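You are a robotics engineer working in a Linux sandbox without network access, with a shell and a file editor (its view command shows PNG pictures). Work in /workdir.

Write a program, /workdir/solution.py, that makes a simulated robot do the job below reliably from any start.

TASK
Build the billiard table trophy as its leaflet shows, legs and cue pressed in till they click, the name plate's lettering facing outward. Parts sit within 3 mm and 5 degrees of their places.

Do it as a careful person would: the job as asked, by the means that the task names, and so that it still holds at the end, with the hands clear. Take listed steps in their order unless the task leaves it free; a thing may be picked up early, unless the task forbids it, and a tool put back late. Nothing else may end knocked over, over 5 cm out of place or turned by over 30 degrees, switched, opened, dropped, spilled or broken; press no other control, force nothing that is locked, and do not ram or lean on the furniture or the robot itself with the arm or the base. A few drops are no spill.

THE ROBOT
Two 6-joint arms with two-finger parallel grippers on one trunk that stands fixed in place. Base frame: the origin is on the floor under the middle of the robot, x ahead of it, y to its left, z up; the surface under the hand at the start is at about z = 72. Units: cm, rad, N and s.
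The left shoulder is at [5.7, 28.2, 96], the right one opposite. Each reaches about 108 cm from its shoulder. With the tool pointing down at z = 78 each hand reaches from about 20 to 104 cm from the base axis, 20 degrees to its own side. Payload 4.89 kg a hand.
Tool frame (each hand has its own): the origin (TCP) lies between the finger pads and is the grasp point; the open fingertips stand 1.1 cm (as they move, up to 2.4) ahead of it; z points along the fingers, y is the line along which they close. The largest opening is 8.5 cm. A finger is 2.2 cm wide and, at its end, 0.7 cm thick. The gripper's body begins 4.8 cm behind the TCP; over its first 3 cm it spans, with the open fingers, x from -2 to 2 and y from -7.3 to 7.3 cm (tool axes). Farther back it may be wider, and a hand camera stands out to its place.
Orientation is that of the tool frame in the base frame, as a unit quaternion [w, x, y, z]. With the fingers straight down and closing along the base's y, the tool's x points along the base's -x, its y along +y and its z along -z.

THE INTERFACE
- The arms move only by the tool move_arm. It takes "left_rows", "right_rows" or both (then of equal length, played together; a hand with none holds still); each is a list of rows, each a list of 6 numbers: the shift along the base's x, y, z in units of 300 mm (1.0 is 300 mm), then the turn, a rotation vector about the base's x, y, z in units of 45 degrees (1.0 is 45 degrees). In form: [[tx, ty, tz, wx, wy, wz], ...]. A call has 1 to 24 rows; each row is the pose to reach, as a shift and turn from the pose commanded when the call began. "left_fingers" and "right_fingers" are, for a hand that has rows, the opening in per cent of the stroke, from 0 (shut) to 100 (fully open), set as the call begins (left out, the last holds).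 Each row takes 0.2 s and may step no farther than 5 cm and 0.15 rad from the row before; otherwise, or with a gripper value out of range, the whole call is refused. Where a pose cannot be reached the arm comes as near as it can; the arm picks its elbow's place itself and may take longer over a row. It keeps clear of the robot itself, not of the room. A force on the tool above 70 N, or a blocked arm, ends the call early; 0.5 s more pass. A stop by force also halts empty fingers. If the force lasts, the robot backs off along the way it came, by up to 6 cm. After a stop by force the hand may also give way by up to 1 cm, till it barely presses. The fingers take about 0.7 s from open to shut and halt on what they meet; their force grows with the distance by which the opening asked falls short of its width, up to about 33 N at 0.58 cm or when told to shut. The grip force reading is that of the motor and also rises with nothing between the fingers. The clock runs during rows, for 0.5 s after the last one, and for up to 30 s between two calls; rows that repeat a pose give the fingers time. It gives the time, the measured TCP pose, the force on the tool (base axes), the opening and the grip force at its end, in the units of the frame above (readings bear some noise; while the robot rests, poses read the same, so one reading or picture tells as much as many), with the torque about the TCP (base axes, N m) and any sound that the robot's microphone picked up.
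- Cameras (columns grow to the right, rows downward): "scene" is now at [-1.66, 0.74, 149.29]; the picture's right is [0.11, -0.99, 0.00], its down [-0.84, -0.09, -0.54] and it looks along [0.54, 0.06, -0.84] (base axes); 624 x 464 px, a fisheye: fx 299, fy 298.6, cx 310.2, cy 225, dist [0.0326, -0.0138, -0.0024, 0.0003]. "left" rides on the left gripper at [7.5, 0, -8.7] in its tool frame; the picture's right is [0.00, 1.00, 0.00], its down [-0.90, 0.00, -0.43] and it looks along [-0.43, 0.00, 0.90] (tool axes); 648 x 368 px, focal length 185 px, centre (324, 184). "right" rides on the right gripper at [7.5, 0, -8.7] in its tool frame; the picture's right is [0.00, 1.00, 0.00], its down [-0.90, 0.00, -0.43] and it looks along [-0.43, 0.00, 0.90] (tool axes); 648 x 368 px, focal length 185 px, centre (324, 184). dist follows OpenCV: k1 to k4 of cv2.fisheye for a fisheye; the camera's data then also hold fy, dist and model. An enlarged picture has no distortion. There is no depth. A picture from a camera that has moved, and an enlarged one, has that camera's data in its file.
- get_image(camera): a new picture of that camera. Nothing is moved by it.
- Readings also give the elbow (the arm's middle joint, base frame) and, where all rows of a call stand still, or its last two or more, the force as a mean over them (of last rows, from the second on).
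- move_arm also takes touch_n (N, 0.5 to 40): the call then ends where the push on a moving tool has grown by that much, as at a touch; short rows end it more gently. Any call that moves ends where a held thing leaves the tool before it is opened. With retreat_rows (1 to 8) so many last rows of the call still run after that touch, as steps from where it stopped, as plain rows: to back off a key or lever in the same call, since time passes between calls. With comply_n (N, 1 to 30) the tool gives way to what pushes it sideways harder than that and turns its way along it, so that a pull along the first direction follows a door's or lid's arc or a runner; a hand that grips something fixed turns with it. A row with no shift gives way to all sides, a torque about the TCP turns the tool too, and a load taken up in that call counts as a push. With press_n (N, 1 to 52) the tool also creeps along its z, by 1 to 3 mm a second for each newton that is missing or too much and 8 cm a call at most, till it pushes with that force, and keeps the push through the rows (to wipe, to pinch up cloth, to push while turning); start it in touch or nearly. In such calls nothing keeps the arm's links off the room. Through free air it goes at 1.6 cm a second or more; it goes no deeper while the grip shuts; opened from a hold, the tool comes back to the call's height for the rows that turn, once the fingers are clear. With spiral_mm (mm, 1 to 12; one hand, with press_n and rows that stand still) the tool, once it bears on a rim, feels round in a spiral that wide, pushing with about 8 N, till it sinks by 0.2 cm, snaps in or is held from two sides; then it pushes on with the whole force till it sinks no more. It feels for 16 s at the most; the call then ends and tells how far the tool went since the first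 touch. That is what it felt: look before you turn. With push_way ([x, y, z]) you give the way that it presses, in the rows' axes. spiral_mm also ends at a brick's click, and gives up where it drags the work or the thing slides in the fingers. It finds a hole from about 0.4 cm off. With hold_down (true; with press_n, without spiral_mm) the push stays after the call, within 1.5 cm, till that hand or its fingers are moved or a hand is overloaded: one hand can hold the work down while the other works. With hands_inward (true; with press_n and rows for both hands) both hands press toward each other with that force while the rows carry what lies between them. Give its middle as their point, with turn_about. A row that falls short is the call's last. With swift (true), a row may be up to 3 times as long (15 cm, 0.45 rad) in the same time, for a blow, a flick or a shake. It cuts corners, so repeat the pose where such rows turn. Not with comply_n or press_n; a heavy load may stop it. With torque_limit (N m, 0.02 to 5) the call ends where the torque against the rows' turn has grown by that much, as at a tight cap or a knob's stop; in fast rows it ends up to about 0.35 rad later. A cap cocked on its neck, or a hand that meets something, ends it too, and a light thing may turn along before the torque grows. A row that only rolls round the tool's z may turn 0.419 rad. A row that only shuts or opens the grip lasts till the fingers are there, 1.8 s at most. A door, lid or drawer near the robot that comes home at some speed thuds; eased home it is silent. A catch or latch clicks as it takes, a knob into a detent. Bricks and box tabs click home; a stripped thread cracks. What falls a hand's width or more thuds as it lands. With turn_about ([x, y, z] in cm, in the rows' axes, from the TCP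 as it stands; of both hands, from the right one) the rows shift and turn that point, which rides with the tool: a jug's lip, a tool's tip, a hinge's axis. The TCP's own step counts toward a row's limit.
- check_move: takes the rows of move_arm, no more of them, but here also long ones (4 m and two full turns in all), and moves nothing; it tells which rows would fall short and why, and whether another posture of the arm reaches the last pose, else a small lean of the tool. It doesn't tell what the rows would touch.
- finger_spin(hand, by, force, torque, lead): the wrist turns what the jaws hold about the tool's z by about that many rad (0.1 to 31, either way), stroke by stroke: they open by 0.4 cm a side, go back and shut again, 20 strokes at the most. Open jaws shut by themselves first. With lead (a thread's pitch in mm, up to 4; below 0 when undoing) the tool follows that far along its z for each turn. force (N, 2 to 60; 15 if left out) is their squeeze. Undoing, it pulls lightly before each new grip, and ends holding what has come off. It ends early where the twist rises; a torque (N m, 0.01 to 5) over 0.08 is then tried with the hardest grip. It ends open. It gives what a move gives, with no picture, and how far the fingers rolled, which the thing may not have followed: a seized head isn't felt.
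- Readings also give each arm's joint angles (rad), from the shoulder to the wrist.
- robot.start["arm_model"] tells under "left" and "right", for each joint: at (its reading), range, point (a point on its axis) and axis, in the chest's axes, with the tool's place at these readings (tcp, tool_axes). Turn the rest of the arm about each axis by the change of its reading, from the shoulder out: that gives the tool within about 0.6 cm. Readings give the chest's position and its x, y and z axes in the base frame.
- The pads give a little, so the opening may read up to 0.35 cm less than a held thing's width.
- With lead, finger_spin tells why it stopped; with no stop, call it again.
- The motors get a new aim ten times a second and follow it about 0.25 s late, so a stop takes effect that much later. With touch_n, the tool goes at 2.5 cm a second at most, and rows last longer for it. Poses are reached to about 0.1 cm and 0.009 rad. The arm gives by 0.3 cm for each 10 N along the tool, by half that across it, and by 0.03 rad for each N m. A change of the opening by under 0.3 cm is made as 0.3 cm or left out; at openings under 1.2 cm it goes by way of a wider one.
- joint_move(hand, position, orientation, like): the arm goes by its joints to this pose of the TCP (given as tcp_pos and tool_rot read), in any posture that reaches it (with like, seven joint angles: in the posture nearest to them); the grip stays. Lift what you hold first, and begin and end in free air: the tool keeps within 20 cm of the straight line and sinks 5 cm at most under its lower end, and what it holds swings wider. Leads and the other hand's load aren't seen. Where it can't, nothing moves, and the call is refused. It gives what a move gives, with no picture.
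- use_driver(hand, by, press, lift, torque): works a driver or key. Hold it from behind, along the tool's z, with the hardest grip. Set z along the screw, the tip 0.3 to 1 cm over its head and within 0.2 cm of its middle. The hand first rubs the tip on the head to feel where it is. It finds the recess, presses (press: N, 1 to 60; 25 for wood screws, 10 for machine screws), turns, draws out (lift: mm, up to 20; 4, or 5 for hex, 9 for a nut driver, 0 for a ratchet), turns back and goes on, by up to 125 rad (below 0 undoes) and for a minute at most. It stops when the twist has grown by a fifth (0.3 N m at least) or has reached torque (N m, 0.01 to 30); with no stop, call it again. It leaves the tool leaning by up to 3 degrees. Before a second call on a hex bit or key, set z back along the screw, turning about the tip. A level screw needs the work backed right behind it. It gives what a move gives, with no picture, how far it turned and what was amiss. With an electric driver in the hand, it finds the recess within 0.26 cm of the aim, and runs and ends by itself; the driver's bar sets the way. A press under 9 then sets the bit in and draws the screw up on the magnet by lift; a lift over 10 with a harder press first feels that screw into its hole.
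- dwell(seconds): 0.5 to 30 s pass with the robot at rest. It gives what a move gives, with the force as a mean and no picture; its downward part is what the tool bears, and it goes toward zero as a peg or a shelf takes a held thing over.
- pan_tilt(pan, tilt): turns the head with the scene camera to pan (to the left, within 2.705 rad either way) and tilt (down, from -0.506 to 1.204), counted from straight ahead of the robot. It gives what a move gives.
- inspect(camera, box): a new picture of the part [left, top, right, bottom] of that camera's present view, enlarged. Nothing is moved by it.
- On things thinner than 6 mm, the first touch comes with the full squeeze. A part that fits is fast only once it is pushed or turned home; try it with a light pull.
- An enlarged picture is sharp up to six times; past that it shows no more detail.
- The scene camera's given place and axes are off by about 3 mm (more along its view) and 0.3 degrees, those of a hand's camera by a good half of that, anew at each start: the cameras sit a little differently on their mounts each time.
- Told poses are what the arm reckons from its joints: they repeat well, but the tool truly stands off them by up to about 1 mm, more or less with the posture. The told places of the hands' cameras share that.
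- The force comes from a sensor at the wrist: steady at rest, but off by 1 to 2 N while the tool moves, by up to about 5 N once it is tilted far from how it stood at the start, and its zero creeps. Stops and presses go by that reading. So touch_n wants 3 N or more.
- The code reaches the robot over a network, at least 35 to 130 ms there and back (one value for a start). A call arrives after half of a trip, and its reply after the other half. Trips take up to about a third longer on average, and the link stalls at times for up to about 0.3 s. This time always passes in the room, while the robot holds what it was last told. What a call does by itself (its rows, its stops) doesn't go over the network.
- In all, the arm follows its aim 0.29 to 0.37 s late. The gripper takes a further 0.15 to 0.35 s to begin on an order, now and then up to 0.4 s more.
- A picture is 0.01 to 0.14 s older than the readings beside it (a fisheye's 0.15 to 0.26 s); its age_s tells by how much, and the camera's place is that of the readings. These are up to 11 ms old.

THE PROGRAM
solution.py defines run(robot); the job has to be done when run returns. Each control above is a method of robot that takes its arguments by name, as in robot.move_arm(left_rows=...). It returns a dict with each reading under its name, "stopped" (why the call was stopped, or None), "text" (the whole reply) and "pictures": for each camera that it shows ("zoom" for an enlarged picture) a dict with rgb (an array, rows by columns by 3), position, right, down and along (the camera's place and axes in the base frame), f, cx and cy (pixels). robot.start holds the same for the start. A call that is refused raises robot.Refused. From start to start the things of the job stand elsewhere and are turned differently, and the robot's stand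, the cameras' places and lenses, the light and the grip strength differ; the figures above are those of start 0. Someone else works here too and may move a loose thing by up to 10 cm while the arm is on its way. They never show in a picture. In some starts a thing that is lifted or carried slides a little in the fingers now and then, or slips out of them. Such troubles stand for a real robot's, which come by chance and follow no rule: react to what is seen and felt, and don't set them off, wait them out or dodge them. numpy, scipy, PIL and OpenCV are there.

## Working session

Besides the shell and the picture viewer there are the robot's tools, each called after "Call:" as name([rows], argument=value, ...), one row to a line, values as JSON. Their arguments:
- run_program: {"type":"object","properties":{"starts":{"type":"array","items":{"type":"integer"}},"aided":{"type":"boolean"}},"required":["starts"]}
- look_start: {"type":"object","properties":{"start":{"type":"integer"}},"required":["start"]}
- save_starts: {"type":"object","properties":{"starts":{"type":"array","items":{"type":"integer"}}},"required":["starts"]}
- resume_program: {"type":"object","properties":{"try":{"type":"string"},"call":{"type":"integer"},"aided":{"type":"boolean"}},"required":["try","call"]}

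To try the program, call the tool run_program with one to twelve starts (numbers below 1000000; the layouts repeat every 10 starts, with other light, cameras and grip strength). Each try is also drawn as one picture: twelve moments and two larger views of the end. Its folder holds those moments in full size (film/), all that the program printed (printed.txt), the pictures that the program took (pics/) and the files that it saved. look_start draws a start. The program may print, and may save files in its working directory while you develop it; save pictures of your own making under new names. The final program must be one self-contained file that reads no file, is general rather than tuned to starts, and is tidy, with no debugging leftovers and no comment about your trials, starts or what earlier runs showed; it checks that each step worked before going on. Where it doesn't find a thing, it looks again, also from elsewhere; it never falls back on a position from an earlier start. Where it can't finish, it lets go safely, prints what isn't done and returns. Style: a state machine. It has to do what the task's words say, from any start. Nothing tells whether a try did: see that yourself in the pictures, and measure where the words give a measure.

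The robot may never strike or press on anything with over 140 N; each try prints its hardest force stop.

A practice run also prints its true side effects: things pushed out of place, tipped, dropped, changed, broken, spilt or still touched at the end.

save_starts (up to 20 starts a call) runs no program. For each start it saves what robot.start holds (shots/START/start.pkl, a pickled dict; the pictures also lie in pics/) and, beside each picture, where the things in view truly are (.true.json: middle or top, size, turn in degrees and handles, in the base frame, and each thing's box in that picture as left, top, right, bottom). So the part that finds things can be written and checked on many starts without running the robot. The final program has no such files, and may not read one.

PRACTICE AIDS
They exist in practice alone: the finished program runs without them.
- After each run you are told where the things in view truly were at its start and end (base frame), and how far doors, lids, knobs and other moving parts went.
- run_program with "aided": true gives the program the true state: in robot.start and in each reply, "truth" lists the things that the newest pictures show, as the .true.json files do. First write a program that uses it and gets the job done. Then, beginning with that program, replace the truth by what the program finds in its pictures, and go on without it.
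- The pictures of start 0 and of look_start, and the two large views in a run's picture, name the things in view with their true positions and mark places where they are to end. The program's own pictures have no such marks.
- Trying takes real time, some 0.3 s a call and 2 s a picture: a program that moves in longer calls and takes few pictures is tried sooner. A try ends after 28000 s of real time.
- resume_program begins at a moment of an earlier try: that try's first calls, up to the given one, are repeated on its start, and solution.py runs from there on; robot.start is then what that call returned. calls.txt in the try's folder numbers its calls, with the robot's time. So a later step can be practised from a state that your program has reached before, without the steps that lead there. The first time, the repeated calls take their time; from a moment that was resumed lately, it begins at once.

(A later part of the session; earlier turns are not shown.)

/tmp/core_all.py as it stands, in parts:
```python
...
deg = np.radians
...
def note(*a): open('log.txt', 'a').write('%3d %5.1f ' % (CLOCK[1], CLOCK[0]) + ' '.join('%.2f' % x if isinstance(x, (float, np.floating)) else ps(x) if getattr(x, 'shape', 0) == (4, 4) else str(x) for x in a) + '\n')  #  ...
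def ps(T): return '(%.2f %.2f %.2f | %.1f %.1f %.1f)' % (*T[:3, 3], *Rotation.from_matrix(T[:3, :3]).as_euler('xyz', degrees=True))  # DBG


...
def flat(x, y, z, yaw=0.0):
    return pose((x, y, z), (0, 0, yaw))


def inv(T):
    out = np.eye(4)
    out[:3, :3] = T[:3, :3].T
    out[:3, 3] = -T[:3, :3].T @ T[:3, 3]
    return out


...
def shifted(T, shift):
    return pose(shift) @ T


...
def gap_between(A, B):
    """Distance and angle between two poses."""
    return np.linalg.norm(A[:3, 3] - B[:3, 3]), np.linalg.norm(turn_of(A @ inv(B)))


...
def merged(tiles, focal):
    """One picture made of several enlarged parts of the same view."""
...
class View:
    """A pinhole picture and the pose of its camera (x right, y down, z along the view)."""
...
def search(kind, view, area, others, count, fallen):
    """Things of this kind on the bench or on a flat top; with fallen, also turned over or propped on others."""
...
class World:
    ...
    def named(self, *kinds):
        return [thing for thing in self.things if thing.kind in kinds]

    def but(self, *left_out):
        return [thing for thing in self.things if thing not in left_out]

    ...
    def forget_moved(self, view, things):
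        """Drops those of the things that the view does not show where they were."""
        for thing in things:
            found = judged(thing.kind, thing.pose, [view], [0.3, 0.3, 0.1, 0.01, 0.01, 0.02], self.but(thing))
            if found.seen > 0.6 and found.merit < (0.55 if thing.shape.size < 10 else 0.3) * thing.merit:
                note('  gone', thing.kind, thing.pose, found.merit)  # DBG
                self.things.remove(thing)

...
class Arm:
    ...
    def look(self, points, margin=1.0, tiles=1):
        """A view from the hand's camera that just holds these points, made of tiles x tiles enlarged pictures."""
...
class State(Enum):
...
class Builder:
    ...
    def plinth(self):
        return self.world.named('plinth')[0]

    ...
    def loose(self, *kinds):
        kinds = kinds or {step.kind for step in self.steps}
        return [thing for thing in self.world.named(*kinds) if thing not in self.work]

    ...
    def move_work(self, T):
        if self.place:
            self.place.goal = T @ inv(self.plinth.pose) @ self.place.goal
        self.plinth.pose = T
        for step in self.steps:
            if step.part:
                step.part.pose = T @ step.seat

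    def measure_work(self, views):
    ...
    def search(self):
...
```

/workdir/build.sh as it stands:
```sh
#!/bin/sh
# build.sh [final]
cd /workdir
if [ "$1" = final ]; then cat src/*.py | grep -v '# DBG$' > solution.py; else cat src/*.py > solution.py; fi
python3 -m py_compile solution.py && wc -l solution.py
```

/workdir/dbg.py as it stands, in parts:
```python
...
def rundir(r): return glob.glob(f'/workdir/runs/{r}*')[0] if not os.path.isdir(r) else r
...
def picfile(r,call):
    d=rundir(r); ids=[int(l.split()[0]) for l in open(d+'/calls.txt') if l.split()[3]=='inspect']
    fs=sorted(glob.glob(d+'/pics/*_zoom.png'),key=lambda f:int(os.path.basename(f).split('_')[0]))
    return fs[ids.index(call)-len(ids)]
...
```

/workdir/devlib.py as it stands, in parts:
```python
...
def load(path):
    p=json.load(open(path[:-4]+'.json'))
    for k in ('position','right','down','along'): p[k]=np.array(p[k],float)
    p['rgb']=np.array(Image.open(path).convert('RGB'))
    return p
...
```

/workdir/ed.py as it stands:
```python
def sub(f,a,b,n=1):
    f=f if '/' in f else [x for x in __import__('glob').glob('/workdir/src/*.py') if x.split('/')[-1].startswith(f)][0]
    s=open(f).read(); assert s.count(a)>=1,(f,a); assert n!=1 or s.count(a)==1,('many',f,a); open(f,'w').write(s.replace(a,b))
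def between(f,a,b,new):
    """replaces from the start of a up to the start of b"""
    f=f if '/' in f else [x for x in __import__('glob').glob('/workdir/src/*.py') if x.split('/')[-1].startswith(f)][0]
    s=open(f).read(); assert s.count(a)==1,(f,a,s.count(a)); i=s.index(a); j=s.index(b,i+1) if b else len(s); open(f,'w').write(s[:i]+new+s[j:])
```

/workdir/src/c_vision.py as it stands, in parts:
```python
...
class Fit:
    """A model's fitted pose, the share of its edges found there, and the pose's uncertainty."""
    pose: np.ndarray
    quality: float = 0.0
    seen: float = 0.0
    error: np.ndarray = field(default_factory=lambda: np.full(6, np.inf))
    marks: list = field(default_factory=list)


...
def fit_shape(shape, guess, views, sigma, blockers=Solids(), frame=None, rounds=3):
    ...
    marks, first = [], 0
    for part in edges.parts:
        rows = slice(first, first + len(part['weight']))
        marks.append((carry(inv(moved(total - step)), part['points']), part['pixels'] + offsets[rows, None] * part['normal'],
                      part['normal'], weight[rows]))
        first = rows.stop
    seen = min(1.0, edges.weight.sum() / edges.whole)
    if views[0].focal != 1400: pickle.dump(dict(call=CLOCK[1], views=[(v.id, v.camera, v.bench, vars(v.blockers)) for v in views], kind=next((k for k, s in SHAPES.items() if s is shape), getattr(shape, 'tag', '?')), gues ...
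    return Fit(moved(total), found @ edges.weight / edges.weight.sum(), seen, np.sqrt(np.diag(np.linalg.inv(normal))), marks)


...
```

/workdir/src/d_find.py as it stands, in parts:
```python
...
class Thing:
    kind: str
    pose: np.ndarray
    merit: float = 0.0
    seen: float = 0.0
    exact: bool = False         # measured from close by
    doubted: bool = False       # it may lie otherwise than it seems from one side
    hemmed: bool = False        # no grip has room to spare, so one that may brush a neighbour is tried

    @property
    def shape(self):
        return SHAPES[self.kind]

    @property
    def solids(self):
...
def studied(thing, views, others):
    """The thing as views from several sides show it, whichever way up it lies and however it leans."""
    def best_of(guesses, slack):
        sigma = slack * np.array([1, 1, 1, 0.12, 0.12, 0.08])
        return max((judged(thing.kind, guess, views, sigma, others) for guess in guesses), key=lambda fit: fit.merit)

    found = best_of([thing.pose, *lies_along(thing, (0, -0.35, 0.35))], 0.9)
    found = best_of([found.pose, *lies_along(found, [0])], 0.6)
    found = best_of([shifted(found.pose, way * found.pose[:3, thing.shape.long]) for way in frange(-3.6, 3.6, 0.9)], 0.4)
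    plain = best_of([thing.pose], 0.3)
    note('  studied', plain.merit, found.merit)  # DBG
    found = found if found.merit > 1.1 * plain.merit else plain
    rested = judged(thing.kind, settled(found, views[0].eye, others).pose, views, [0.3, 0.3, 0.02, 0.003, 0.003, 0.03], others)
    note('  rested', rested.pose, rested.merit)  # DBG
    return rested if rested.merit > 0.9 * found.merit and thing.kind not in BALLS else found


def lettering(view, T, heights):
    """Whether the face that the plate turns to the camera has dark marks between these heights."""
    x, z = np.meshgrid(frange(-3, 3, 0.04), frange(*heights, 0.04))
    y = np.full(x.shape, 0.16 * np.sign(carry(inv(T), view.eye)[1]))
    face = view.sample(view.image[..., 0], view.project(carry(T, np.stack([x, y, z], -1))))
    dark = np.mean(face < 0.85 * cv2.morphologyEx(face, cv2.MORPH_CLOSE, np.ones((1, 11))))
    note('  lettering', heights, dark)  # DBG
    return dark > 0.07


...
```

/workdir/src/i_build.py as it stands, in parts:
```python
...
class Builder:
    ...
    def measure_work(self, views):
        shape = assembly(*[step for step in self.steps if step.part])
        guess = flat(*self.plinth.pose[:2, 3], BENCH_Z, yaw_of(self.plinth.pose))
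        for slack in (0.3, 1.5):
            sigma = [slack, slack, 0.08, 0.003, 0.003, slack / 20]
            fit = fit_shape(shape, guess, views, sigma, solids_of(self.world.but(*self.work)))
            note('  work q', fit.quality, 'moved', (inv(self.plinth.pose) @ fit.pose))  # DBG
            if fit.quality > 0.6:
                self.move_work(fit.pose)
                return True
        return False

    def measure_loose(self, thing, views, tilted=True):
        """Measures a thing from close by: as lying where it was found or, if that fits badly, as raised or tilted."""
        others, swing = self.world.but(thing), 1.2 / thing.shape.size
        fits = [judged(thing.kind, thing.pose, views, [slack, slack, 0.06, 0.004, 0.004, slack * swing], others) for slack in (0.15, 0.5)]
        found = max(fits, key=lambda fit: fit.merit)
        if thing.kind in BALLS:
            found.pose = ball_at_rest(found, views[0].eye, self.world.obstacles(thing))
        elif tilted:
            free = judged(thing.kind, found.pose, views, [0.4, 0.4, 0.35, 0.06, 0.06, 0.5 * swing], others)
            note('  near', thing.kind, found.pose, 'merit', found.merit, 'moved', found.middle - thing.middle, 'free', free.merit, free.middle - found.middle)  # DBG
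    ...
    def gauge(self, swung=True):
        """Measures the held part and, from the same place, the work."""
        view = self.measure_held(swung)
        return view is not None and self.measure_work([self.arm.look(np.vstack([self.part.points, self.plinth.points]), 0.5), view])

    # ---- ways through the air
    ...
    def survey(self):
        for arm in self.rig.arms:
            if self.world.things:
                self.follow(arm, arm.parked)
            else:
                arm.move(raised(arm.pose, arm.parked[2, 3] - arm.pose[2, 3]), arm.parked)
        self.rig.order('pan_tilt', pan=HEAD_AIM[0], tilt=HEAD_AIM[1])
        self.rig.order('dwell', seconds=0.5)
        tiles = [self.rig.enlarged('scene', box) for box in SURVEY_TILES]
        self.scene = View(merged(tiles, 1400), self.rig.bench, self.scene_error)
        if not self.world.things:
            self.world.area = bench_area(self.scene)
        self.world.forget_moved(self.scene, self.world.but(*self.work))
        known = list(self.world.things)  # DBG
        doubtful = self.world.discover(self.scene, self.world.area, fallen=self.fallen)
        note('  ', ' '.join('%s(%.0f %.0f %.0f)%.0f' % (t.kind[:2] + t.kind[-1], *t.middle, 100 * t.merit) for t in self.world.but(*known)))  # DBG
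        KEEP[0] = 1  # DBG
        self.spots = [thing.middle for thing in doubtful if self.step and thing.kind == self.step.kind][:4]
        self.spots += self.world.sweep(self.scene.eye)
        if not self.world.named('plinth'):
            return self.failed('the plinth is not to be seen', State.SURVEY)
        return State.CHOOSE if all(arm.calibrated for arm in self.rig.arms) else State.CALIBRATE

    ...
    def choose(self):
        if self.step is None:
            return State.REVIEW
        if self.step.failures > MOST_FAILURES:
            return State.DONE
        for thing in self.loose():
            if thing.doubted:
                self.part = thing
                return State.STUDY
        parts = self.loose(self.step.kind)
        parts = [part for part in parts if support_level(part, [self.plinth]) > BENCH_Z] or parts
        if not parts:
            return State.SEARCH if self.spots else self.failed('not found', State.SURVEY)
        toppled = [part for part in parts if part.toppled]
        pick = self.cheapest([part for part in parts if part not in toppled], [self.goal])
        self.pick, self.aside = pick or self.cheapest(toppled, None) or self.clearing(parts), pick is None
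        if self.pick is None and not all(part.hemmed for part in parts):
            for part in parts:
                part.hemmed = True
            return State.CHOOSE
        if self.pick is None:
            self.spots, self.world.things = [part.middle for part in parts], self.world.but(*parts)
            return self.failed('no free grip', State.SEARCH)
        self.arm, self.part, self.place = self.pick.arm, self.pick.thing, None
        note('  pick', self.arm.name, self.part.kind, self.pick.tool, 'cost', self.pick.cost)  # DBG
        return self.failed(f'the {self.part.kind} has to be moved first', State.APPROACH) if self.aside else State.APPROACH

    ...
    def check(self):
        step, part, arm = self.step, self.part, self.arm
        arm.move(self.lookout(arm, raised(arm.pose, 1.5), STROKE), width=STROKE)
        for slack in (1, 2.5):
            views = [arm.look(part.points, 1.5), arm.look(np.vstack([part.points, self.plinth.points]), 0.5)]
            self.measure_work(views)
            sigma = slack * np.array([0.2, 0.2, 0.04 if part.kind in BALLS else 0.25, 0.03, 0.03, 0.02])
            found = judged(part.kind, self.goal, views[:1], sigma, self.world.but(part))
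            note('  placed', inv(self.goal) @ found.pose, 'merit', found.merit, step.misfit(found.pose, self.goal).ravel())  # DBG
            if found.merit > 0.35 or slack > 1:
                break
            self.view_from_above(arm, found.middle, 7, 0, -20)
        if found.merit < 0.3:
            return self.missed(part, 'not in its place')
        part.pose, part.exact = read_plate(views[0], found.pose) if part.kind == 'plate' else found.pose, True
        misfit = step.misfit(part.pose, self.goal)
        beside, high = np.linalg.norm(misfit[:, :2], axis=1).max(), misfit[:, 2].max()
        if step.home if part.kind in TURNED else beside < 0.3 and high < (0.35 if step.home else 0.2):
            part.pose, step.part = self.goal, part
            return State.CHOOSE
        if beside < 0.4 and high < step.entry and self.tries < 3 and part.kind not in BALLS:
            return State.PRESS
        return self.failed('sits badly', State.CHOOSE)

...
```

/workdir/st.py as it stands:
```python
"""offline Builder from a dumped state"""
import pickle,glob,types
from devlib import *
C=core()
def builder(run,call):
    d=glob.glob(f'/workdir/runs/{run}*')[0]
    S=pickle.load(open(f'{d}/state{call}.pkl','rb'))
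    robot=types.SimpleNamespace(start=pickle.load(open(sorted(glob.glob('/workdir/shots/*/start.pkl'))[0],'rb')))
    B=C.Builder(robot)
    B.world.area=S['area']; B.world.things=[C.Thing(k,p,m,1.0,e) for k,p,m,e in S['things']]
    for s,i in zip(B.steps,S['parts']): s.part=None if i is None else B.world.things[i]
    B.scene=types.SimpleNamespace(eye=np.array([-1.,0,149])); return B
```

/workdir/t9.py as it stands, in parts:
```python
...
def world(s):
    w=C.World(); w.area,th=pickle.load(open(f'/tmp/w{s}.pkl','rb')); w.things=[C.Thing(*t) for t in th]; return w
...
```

```bash
cd /workdir; grep -v "== CHOOSE\|doubt\|work q\|aligned\|== INSERT\|== RELEASE\|== CHECK\|== ALIGN\|review\|rested\|studied\|vantage" runs/025_start30/log.txt | cut -c1-165
```

```text
571 950.4   pick left plate (79.91 32.44 75.50 | 179.8 12.4 -180.0) cost 3.17
571 950.4 == APPROACH 
575 955.6   near plate (79.85 32.46 72.16 | 0.3 0.2 -90.3) merit 0.78 moved [-0.    0.02 -0.11] free 0.75 [-0.01  0.   -0.04]
575 955.6   lettering (2.5, 3.5) 0.15
575 955.6   pick (79.91 32.46 75.39 | 179.8 12.3 179.7) cost 3.17 open 8.53 None
575 955.6 == GRASP 
582 966.3   there 0.81 0.58 [-0.02 -0.03  0.14]
583 968.5   down (-0.03 -0.03 -0.02 | -0.1 0.0 -0.0) width 7.99 8.00 26.40 [0.5, -0.9, 0.8]
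584 970.7 == CARRY 
587 980.5   FAULT ['name_plate', '46', '-4', '6', '30', '55', '0'] (46.69 -5.30 76.92 | 55.3 0.4 -150.0)
588 981.6 !! it moved in the fingers
588 981.6 == RECOVER 
590 985.1 !! slipped out of the fingers
590 985.1 == SEARCH 
601 995.2   found plate (43.40 -2.09 72.04 | -90.0 -0.1 -148.1) 0.86
601 995.2 == STUDY 
605 1004.6   study plate (43.42 -2.16 71.96 | -89.7 1.3 -148.0) 0.77 moved [ 0.03 -0.07 -0.06] 0.03
605 1004.6   pick right plate (44.37 -3.78 74.34 | -179.7 1.3 -148.0) cost 0.46
605 1004.6 !! the plate has to be moved first
605 1004.6 == APPROACH 
608 1010.9   near plate (43.44 -2.06 71.94 | -89.7 1.4 -148.3) merit 0.89 moved [ 0.01  0.1  -0.03] free 0.88 [ 0.06  0.06 -0.08]
608 1010.9   lettering (2.5, 3.5) 0.00
608 1010.9   lettering (0.3, 1.3) 0.00
608 1010.9   pick (44.38 -3.69 74.35 | -179.7 1.4 -148.3) cost 0.46 open 4.68 None
608 1010.9 == GRASP 
615 1021.0   there 0.66 1.00 [0.04 0.02 0.02]
616 1023.0     STOP stopped in row 1 (right hand): the held thing left the tool; the commanded pose is now the measured one
616 1023.0   down (-0.04 -0.00 -0.28 | -0.3 0.4 0.2) width 0.00 3.78 15.90 [0.8, -0.2, 0.8]
617 1024.6   short (-0.02 -0.00 -0.27 | -0.2 0.5 0.2)
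618 1026.8 !! no grip
618 1026.8 == STUDY 
622 1034.8   study plate (43.99 -3.00 72.15 | 90.1 0.0 33.4) 0.76 moved [ 0.59 -0.92  0.2 ] 0.04
622 1034.8   pick left plate (45.03 -4.58 74.25 | -179.9 0.0 33.4) cost 1.02
622 1034.8 !! the plate has to be moved first
622 1034.8 == APPROACH 
626 1046.3   near plate (44.03 -3.05 72.02 | 90.2 -0.0 32.9) merit 0.80 moved [ 0.03 -0.06 -0.13] free 0.73 [-0.11 -0.08 -0.25]
626 1046.3   lettering (2.5, 3.5) 0.00
626 1046.3   lettering (0.3, 1.3) 0.00
626 1046.3   pick (45.06 -4.65 74.25 | -179.8 -0.0 32.9) cost 0.62 open 4.68 None
626 1046.3 == GRASP 
630 1052.6   there 0.82 1.00 [-0.13 -0.02 -0.09]
631 1055.0   down (-0.06 -0.03 0.02 | 0.1 0.3 0.1) width 3.81 3.78 25.70 [0.7, -0.7, 0.5]
632 1057.2 == TURN_OVER 
633 1057.2   held 0 [0.9  0.83 0.83] (-0.02 0.04 -0.01 | 1.1 -0.7 0.1)
633 1057.2   handover (49.14 1.37 81.51 | 133.9 -0.4 30.6) (0.00 -0.93 0.93 | 180.0 45.0 -90.0) 0.00
635 1059.8   held 0 [0.82 0.82 0.82] (0.03 -0.05 -0.02 | -0.7 0.7 -0.2)
637 1065.7   lettering (2.5, 3.5) 0.00
637 1065.7   lettering (0.3, 1.3) 0.10
637 1065.7 !! its lettering is the other way up
637 1065.7 == TURN_OVER 
638 1065.7   held 0 [0.8 0.8 0.8] (0.01 -0.01 0.03 | -0.1 0.1 -0.0)
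638 1065.7   handover (50.07 1.53 81.55 | -135.3 0.1 -180.0) (0.00 -0.93 0.93 | 180.0 45.0 -90.0) 0.00
642 1078.3   held 0 [0.85 0.8  0.8 ] (-0.13 0.06 0.01 | -0.4 -0.5 0.0)
644 1084.4   lettering (2.5, 3.5) 0.16
651 1095.0   there 0.84 0.78 [-0.    0.06  0.13]
652 1097.3   down (-0.02 -0.00 -0.06 | 0.5 0.0 -0.0) width 7.99 8.00 26.10 [1.5, -0.7, -2.1]
655 1106.8 == CARRY 
656 1111.0   FAULT ['name_plate', '46', '0', '6', '-20', '-55', '0'] (45.89 -0.28 76.14 | -9.4 -0.6 -19.8)
657 1112.4 !! it moved in the fingers
657 1112.4 == RECOVER 
659 1115.8 !! slipped out of the fingers
659 1115.8 == SEARCH 
669 1118.3   found plate (46.79 4.73 71.97 | -89.9 -0.0 -179.4) 0.78
669 1118.3 == STUDY 
674 1136.0   study plate (46.74 4.72 72.13 | -90.0 0.0 -179.9) 0.84 moved [-0.07 -0.    0.16] 0.01
674 1136.0   pick left plate (46.74 2.83 74.25 | 180.0 0.0 -179.9) cost 0.88
674 1136.0 !! the plate has to be moved first
674 1136.0 == APPROACH 
677 1142.7   near plate (46.85 4.72 71.95 | -90.0 0.1 -179.9) merit 0.82 moved [ 0.11 -0.   -0.17] free 0.84 [ 0.03 -0.01 -0.11]
677 1142.7   lettering (2.5, 3.5) 0.00
677 1142.7   lettering (0.3, 1.3) 0.18
677 1142.7   pick (46.85 2.83 74.25 | 180.0 0.1 -179.9) cost 0.48 open 4.68 None
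677 1142.7 == GRASP 
684 1152.7   there 0.82 1.00 [-0.02 -0.07  0.09]
685 1154.2   down (0.02 -0.02 -0.03 | -0.2 0.1 -0.1) width 3.81 3.78 25.90 [-0.3, -0.8, 1.4]
686 1156.4 == TURN_OVER 
687 1156.4   held 0 [0.86 0.86 0.81] (-0.04 0.01 0.03 | -0.1 -0.5 -0.2)
687 1156.4   handover (49.21 1.47 81.66 | 135.1 -0.4 30.2) (0.00 0.93 0.93 | 180.0 -45.0 -90.0) 0.00
690 1165.1   held 0 [0.84 0.89 0.89] (0.12 -0.02 -0.09 | 0.2 1.6 0.1)
692 1170.7   lettering (2.5, 3.5) 0.15
697 1178.0   there 0.82 0.51 [0.07 0.13 0.04]
698 1180.3   down (0.00 0.08 -0.11 | -0.3 -0.0 0.0) width 7.99 8.00 25.70 [4.1, -1.1, -3.2]
702 1192.2 == CARRY 
704 1200.9   FAULT ['name_plate', 'P2', '-13', '7', '0', '50', '0'] (56.51 8.56 77.15 | 4.8 1.2 0.1)
705 1202.3 !! it moved in the fingers
705 1202.3 == RECOVER 
707 1205.7 !! slipped out of the fingers
707 1205.7 == SEARCH 
719 1217.1   found plate (56.62 5.17 72.12 | -90.0 -0.0 3.9) 0.73
719 1217.1 == STUDY 
723 1227.6   study plate (56.60 5.11 72.13 | -90.0 -0.0 3.1) 0.70 moved [ 0.   -0.06  0.  ] 0.01
723 1227.6   pick left plate (56.49 7.00 74.25 | 180.0 0.0 -176.9) cost 0.80
723 1227.6 !! the plate has to be moved first
723 1227.6 == APPROACH 
726 1234.4   near plate (56.62 5.25 72.02 | -89.9 -0.1 3.1) merit 0.62 moved [ 0.03  0.14 -0.11] free 0.68 [ 0.04 -0.01 -0.14]
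726 1234.4   lettering (2.5, 3.5) 0.00
726 1234.4   lettering (0.3, 1.3) 0.00
726 1234.4   pick (56.52 7.14 74.25 | 179.9 0.1 -176.9) cost 0.41 open 4.68 None
726 1234.4 == GRASP 
733 1244.3   there 0.65 1.00 [ 0.1  -0.08 -0.03]
734 1245.8   down (-0.04 -0.06 -0.04 | -0.4 -0.4 0.4) width 3.77 3.78 25.90 [0.3, -0.1, 1.1]
735 1248.0 == TURN_OVER 
736 1248.0   held 0 [0.69 0.7  0.65] (-0.07 0.04 0.08 | 0.6 -0.3 -0.5)
736 1248.0   handover (49.17 1.49 81.62 | 134.4 -0.6 29.9) (0.00 -0.93 0.93 | 180.0 45.0 -90.0) 0.00
739 1256.1   held 0 [0.8 0.8 0.8] (0.17 -0.02 -0.11 | 0.1 1.0 0.3)
741 1261.9   lettering (2.5, 3.5) 0.00
741 1261.9   lettering (0.3, 1.3) 0.09
741 1261.9 !! its lettering is the other way up
741 1261.9 == TURN_OVER 
742 1261.9   held 0 [0.81 0.81 0.81] (0.02 -0.01 -0.01 | -0.1 0.2 -0.0)
742 1261.9   handover (50.11 1.55 81.59 | -135.6 0.8 -179.6) (0.00 -0.93 0.93 | 180.0 45.0 -90.0) 0.00
746 1274.5   held 0 [0.83 0.83 0.83] (-0.13 0.06 0.03 | -0.6 -0.4 0.1)
748 1279.7   lettering (2.5, 3.5) 0.17
753 1287.0   there 0.85 0.79 [-0.06  0.06  0.16]
754 1289.2   down (0.01 -0.00 -0.02 | -0.2 -0.2 0.1) width 7.99 8.00 25.90 [1.2, 0.1, -1.9]
757 1298.3 == CARRY 
758 1298.3   held 0 [0.95 0.95 0.95] (-0.12 0.06 -0.08 | 0.3 -0.2 -0.1)
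758 1298.3   place (62.97 10.40 76.32 | 179.5 -0.1 -179.1) drop 0 cost 1.29
762 1307.6   held 0 [0.84 0.84 0.84] (0.09 -0.01 -0.02 | -0.2 -0.4 -0.2)
766 1314.6   insert 4.00 left -0.04 [ 0.06 -0.   -0.05  0.03 -0.   -0.04] [-0.5, -0.2, 0.4]
767 1314.6   held 0 [0.62 0.54 0.56] (-0.03 0.00 -0.01 | 0.0 0.2 -0.0)
768 1314.6   gauged [ 0.05  0.01 -0.01  0.03  0.01 -0.  ]
773 1320.5   placed (-0.00 0.01 -0.10 | -0.1 0.1 -0.2) merit 0.87 [ 0.02  0.   -0.1   0.    0.   -0.11]
773 1320.5   lettering (2.5, 3.5) 0.18
773 1320.5 == REVIEW 
```

View /workdir/runs/025_start30/film.png

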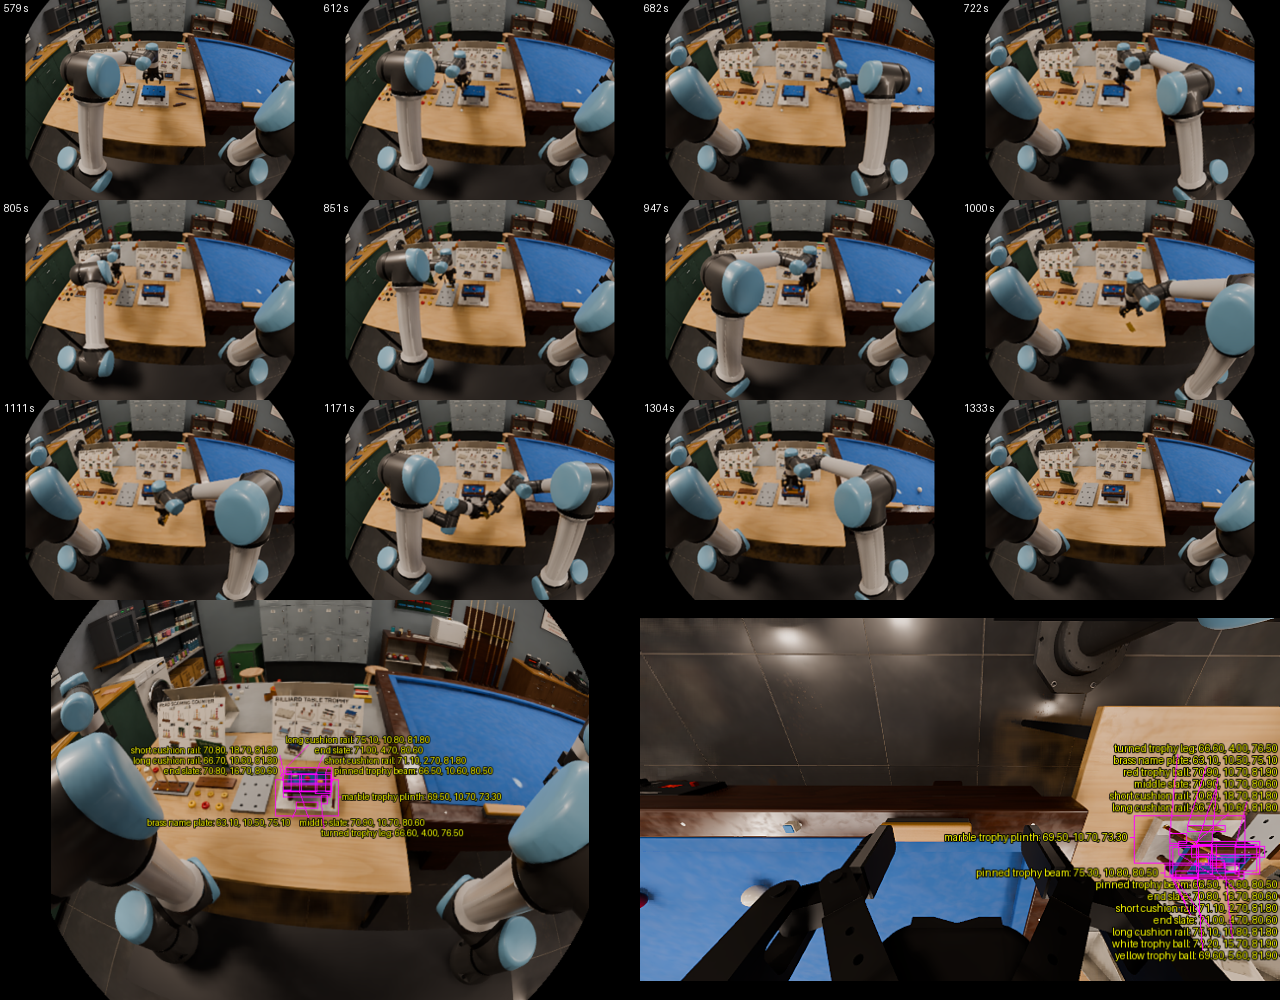

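```bash
cd /workdir; grep -h "lettering (" runs/*/log.txt | awk '{print $4,$5,$6}' | sort | uniq -c | tr '\n' ';'; grep -h "rested\|studied" runs/025*/log.txt | head -4 | cut -c1-120
```

```text
     13 (0.3, 1.3) 0.00;      1 (0.3, 1.3) 0.09;      1 (0.3, 1.3) 0.10;      1 (0.3, 1.3) 0.18;      1 (0.3, 1.3) 0.19;     17 (2.5, 3.5) 0.00;      2 (2.5, 3.5) 0.14;      3 (2.5, 3.5) 0.15;      1 (2.5, 3.5) 0.16;      5 (2.5, 3.5) 0.17;      5 (2.5, 3.5) 0.18;      6 (2.5, 3.5) 0.19;      9 (2.5, 3.5) 0.20;      8 (2.5, 3.5) 0.21;      3 (2.5, 3.5) 0.22;605 1004.6   studied 0.77 0.80
605 1004.6   rested (43.42 -2.16 72.14 | -90.0 -0.0 -148.0) 0.69
622 1034.8   studied 0.75 0.82
622 1034.8   rested (43.99 -3.00 72.15 | 90.1 0.0 33.4) 0.76
```

```bash
cd /workdir; cat > e13.py <<'E'
from ed import *
sub('d',"return dark > 0.07","return dark > 0.05")
sub('d',"rested.merit > 0.9 * found.merit","rested.merit > 0.8 * found.merit")
sub('c',"    error: np.ndarray = field(default_factory=lambda: np.full(6, np.inf))\n","")
sub('c',"""the share of its edges found there, and the pose's uncertainty.\"\"\"""","""the shares of its edges that are found there and in sight, and where they were found.\"\"\"""")
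sub('c',"seen, np.sqrt(np.diag(np.linalg.inv(normal))), marks)","seen, marks)")
sub('i',"""                self.move_work(fit.pose)
                return True
        return False
""","""                self.move_work(fit.pose)
                return True
        return False

    def find_work(self):
        \"\"\"Looks for the plinth all over the bench, in case that it has been moved with all that stands on it.\"\"\"
        found = search('plinth', self.scene, self.world.area, self.world.but(*self.work), 20, False)
        found = [fit for fit in found if fit.merit > 0.2 and gap_between(fit.pose, self.plinth.pose)[1] < np.pi / 2]
        note('  plinth', [(ps(f.pose), round(f.merit, 2)) for f in found])  # DBG
        if found:
            self.move_work(max(found, key=lambda fit: fit.merit).pose)
        self.plinth.doubted = False
""")
sub('i',"""        return view is not None and self.measure_work([self.arm.look(np.vstack([self.part.points, self.plinth.points]), 0.5), view])
""","""        if view is not None:
            wide = self.arm.look(np.vstack([self.part.points, self.plinth.points]), 0.5)
            self.plinth.doubted = not self.measure_work([wide, view])
        return view is not None and not self.plinth.doubted
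""")
sub('i',"""        self.world.forget_moved(self.scene, self.world.but(*self.work))
""","""        if any(thing.doubted for thing in self.world.named('plinth')):
            self.find_work()
        self.world.forget_moved(self.scene, self.world.but(*self.work))
""")
sub('i',"""        for thing in self.loose():
            if thing.doubted:""","""        if self.plinth.doubted:
            return State.SURVEY
        for thing in self.loose():
            if thing.doubted:""")
sub('i',"""            self.measure_work(views)
            sigma""","""            self.plinth.doubted = not self.measure_work(views) and self.plinth.doubted
            sigma""")
sub('d',"# it may lie otherwise than it seems from one side","# it may lie otherwise than it seems, and wants another look")
E
python e13.py; ./build.sh; grep -h "work q" runs/02[0-5]*/log.txt | awk '{print substr($5,1,3)}' | sort | uniq -c; cat > faults/shift.py <<'E'
# practice only: the program believes the work to be elsewhere
B.move_work(shifted(B.plinth.pose,[float(v) for v in _args[2:4]]+[0])@flat(0,0,0,deg(float(_args[4]))))
E
cat > t33.py <<'E'
"""find_work on recorded later surveys"""
from dbg import *
import st
C=st.C
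C.note=lambda *a: print('   ',*a)
for r,call,ids in (('023',846,range(851,858)),('023',605,range(610,617))):
    B=st.builder(r,call); S=pickle.load(open(rundir(r)+f'/state{call}.pkl','rb'))
    B.scene=C.View(C.merged([load(picfile(r,i)) for i in ids],1400),S['bench'],S['scene'])
    print(C.ps(B.plinth.pose)); B.move_work(C.shifted(B.plinth.pose,(6,-5,0))); B.find_work(); print(C.ps(B.plinth.pose))
E
python t33.py
```

```text
2445 solution.py
      4 0.6
    113 0.7
    297 0.8
    363 0.9
      2 1.0
(69.46 10.65 71.98 | -0.3 0.2 -89.3)
      plinth [('(101.70 17.71 72.00 | -0.0 -0.0 -90.2)', np.float64(0.23))]
(101.70 17.71 72.00 | -0.0 -0.0 -90.2)
(69.45 10.64 71.96 | -0.3 -0.1 -88.9)
      plinth [('(101.70 17.70 72.00 | 0.0 -0.0 -90.2)', np.float64(0.23))]
(101.70 17.70 72.00 | 0.0 -0.0 -90.2)
```

```bash
cd /workdir && wc -l src/* && cat build.sh && cat t33.py && grep -n "find_work\|doubted" -r src/
```

```text
    92 src/a_head.py
   337 src/b_shapes.py
   289 src/c_vision.py
   258 src/d_find.py
   102 src/e_world.py
   259 src/f_arm.py
   360 src/g_plan.py
    50 src/h_steps.py
   698 src/i_build.py
  2445 total
#!/bin/sh
# build.sh [final]
cd /workdir
if [ "$1" = final ]; then cat src/*.py | grep -v '# DBG$' > solution.py; else cat src/*.py > solution.py; fi
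python3 -m py_compile solution.py && wc -l solution.py
"""find_work on recorded later surveys"""
from dbg import *
import st
C=st.C
C.note=lambda *a: print('   ',*a)
for r,call,ids in (('023',846,range(851,858)),('023',605,range(610,617))):
    B=st.builder(r,call); S=pickle.load(open(rundir(r)+f'/state{call}.pkl','rb'))
    B.scene=C.View(C.merged([load(picfile(r,i)) for i in ids],1400),S['bench'],S['scene'])
    print(C.ps(B.plinth.pose)); B.move_work(C.shifted(B.plinth.pose,(6,-5,0))); B.find_work(); print(C.ps(B.plinth.pose))
src/e_world.py:96:                    thing.doubted = thing.kind in fallen and thing not in seated
src/e_world.py:97:                    sure = thing.merit > least - 0.15 * (thing in seated) - 0.1 * thing.doubted and refuted < (2 if only else 1)
src/d_find.py:10:    doubted: bool = False       # it may lie otherwise than it seems, and wants another look
src/i_build.py:126:    def find_work(self):
src/i_build.py:133:        self.plinth.doubted = False
src/i_build.py:194:            self.plinth.doubted = not self.measure_work([wide, view])
src/i_build.py:195:        return view is not None and not self.plinth.doubted
src/i_build.py:352:        if any(thing.doubted for thing in self.world.named('plinth')):
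src/i_build.py:353:            self.find_work()
src/i_build.py:394:        if self.plinth.doubted:
src/i_build.py:397:            if thing.doubted:
src/i_build.py:453:        part.pose, part.exact, part.doubted = found.pose, True, False
src/i_build.py:617:            self.plinth.doubted = not self.measure_work(views) and self.plinth.doubted
```

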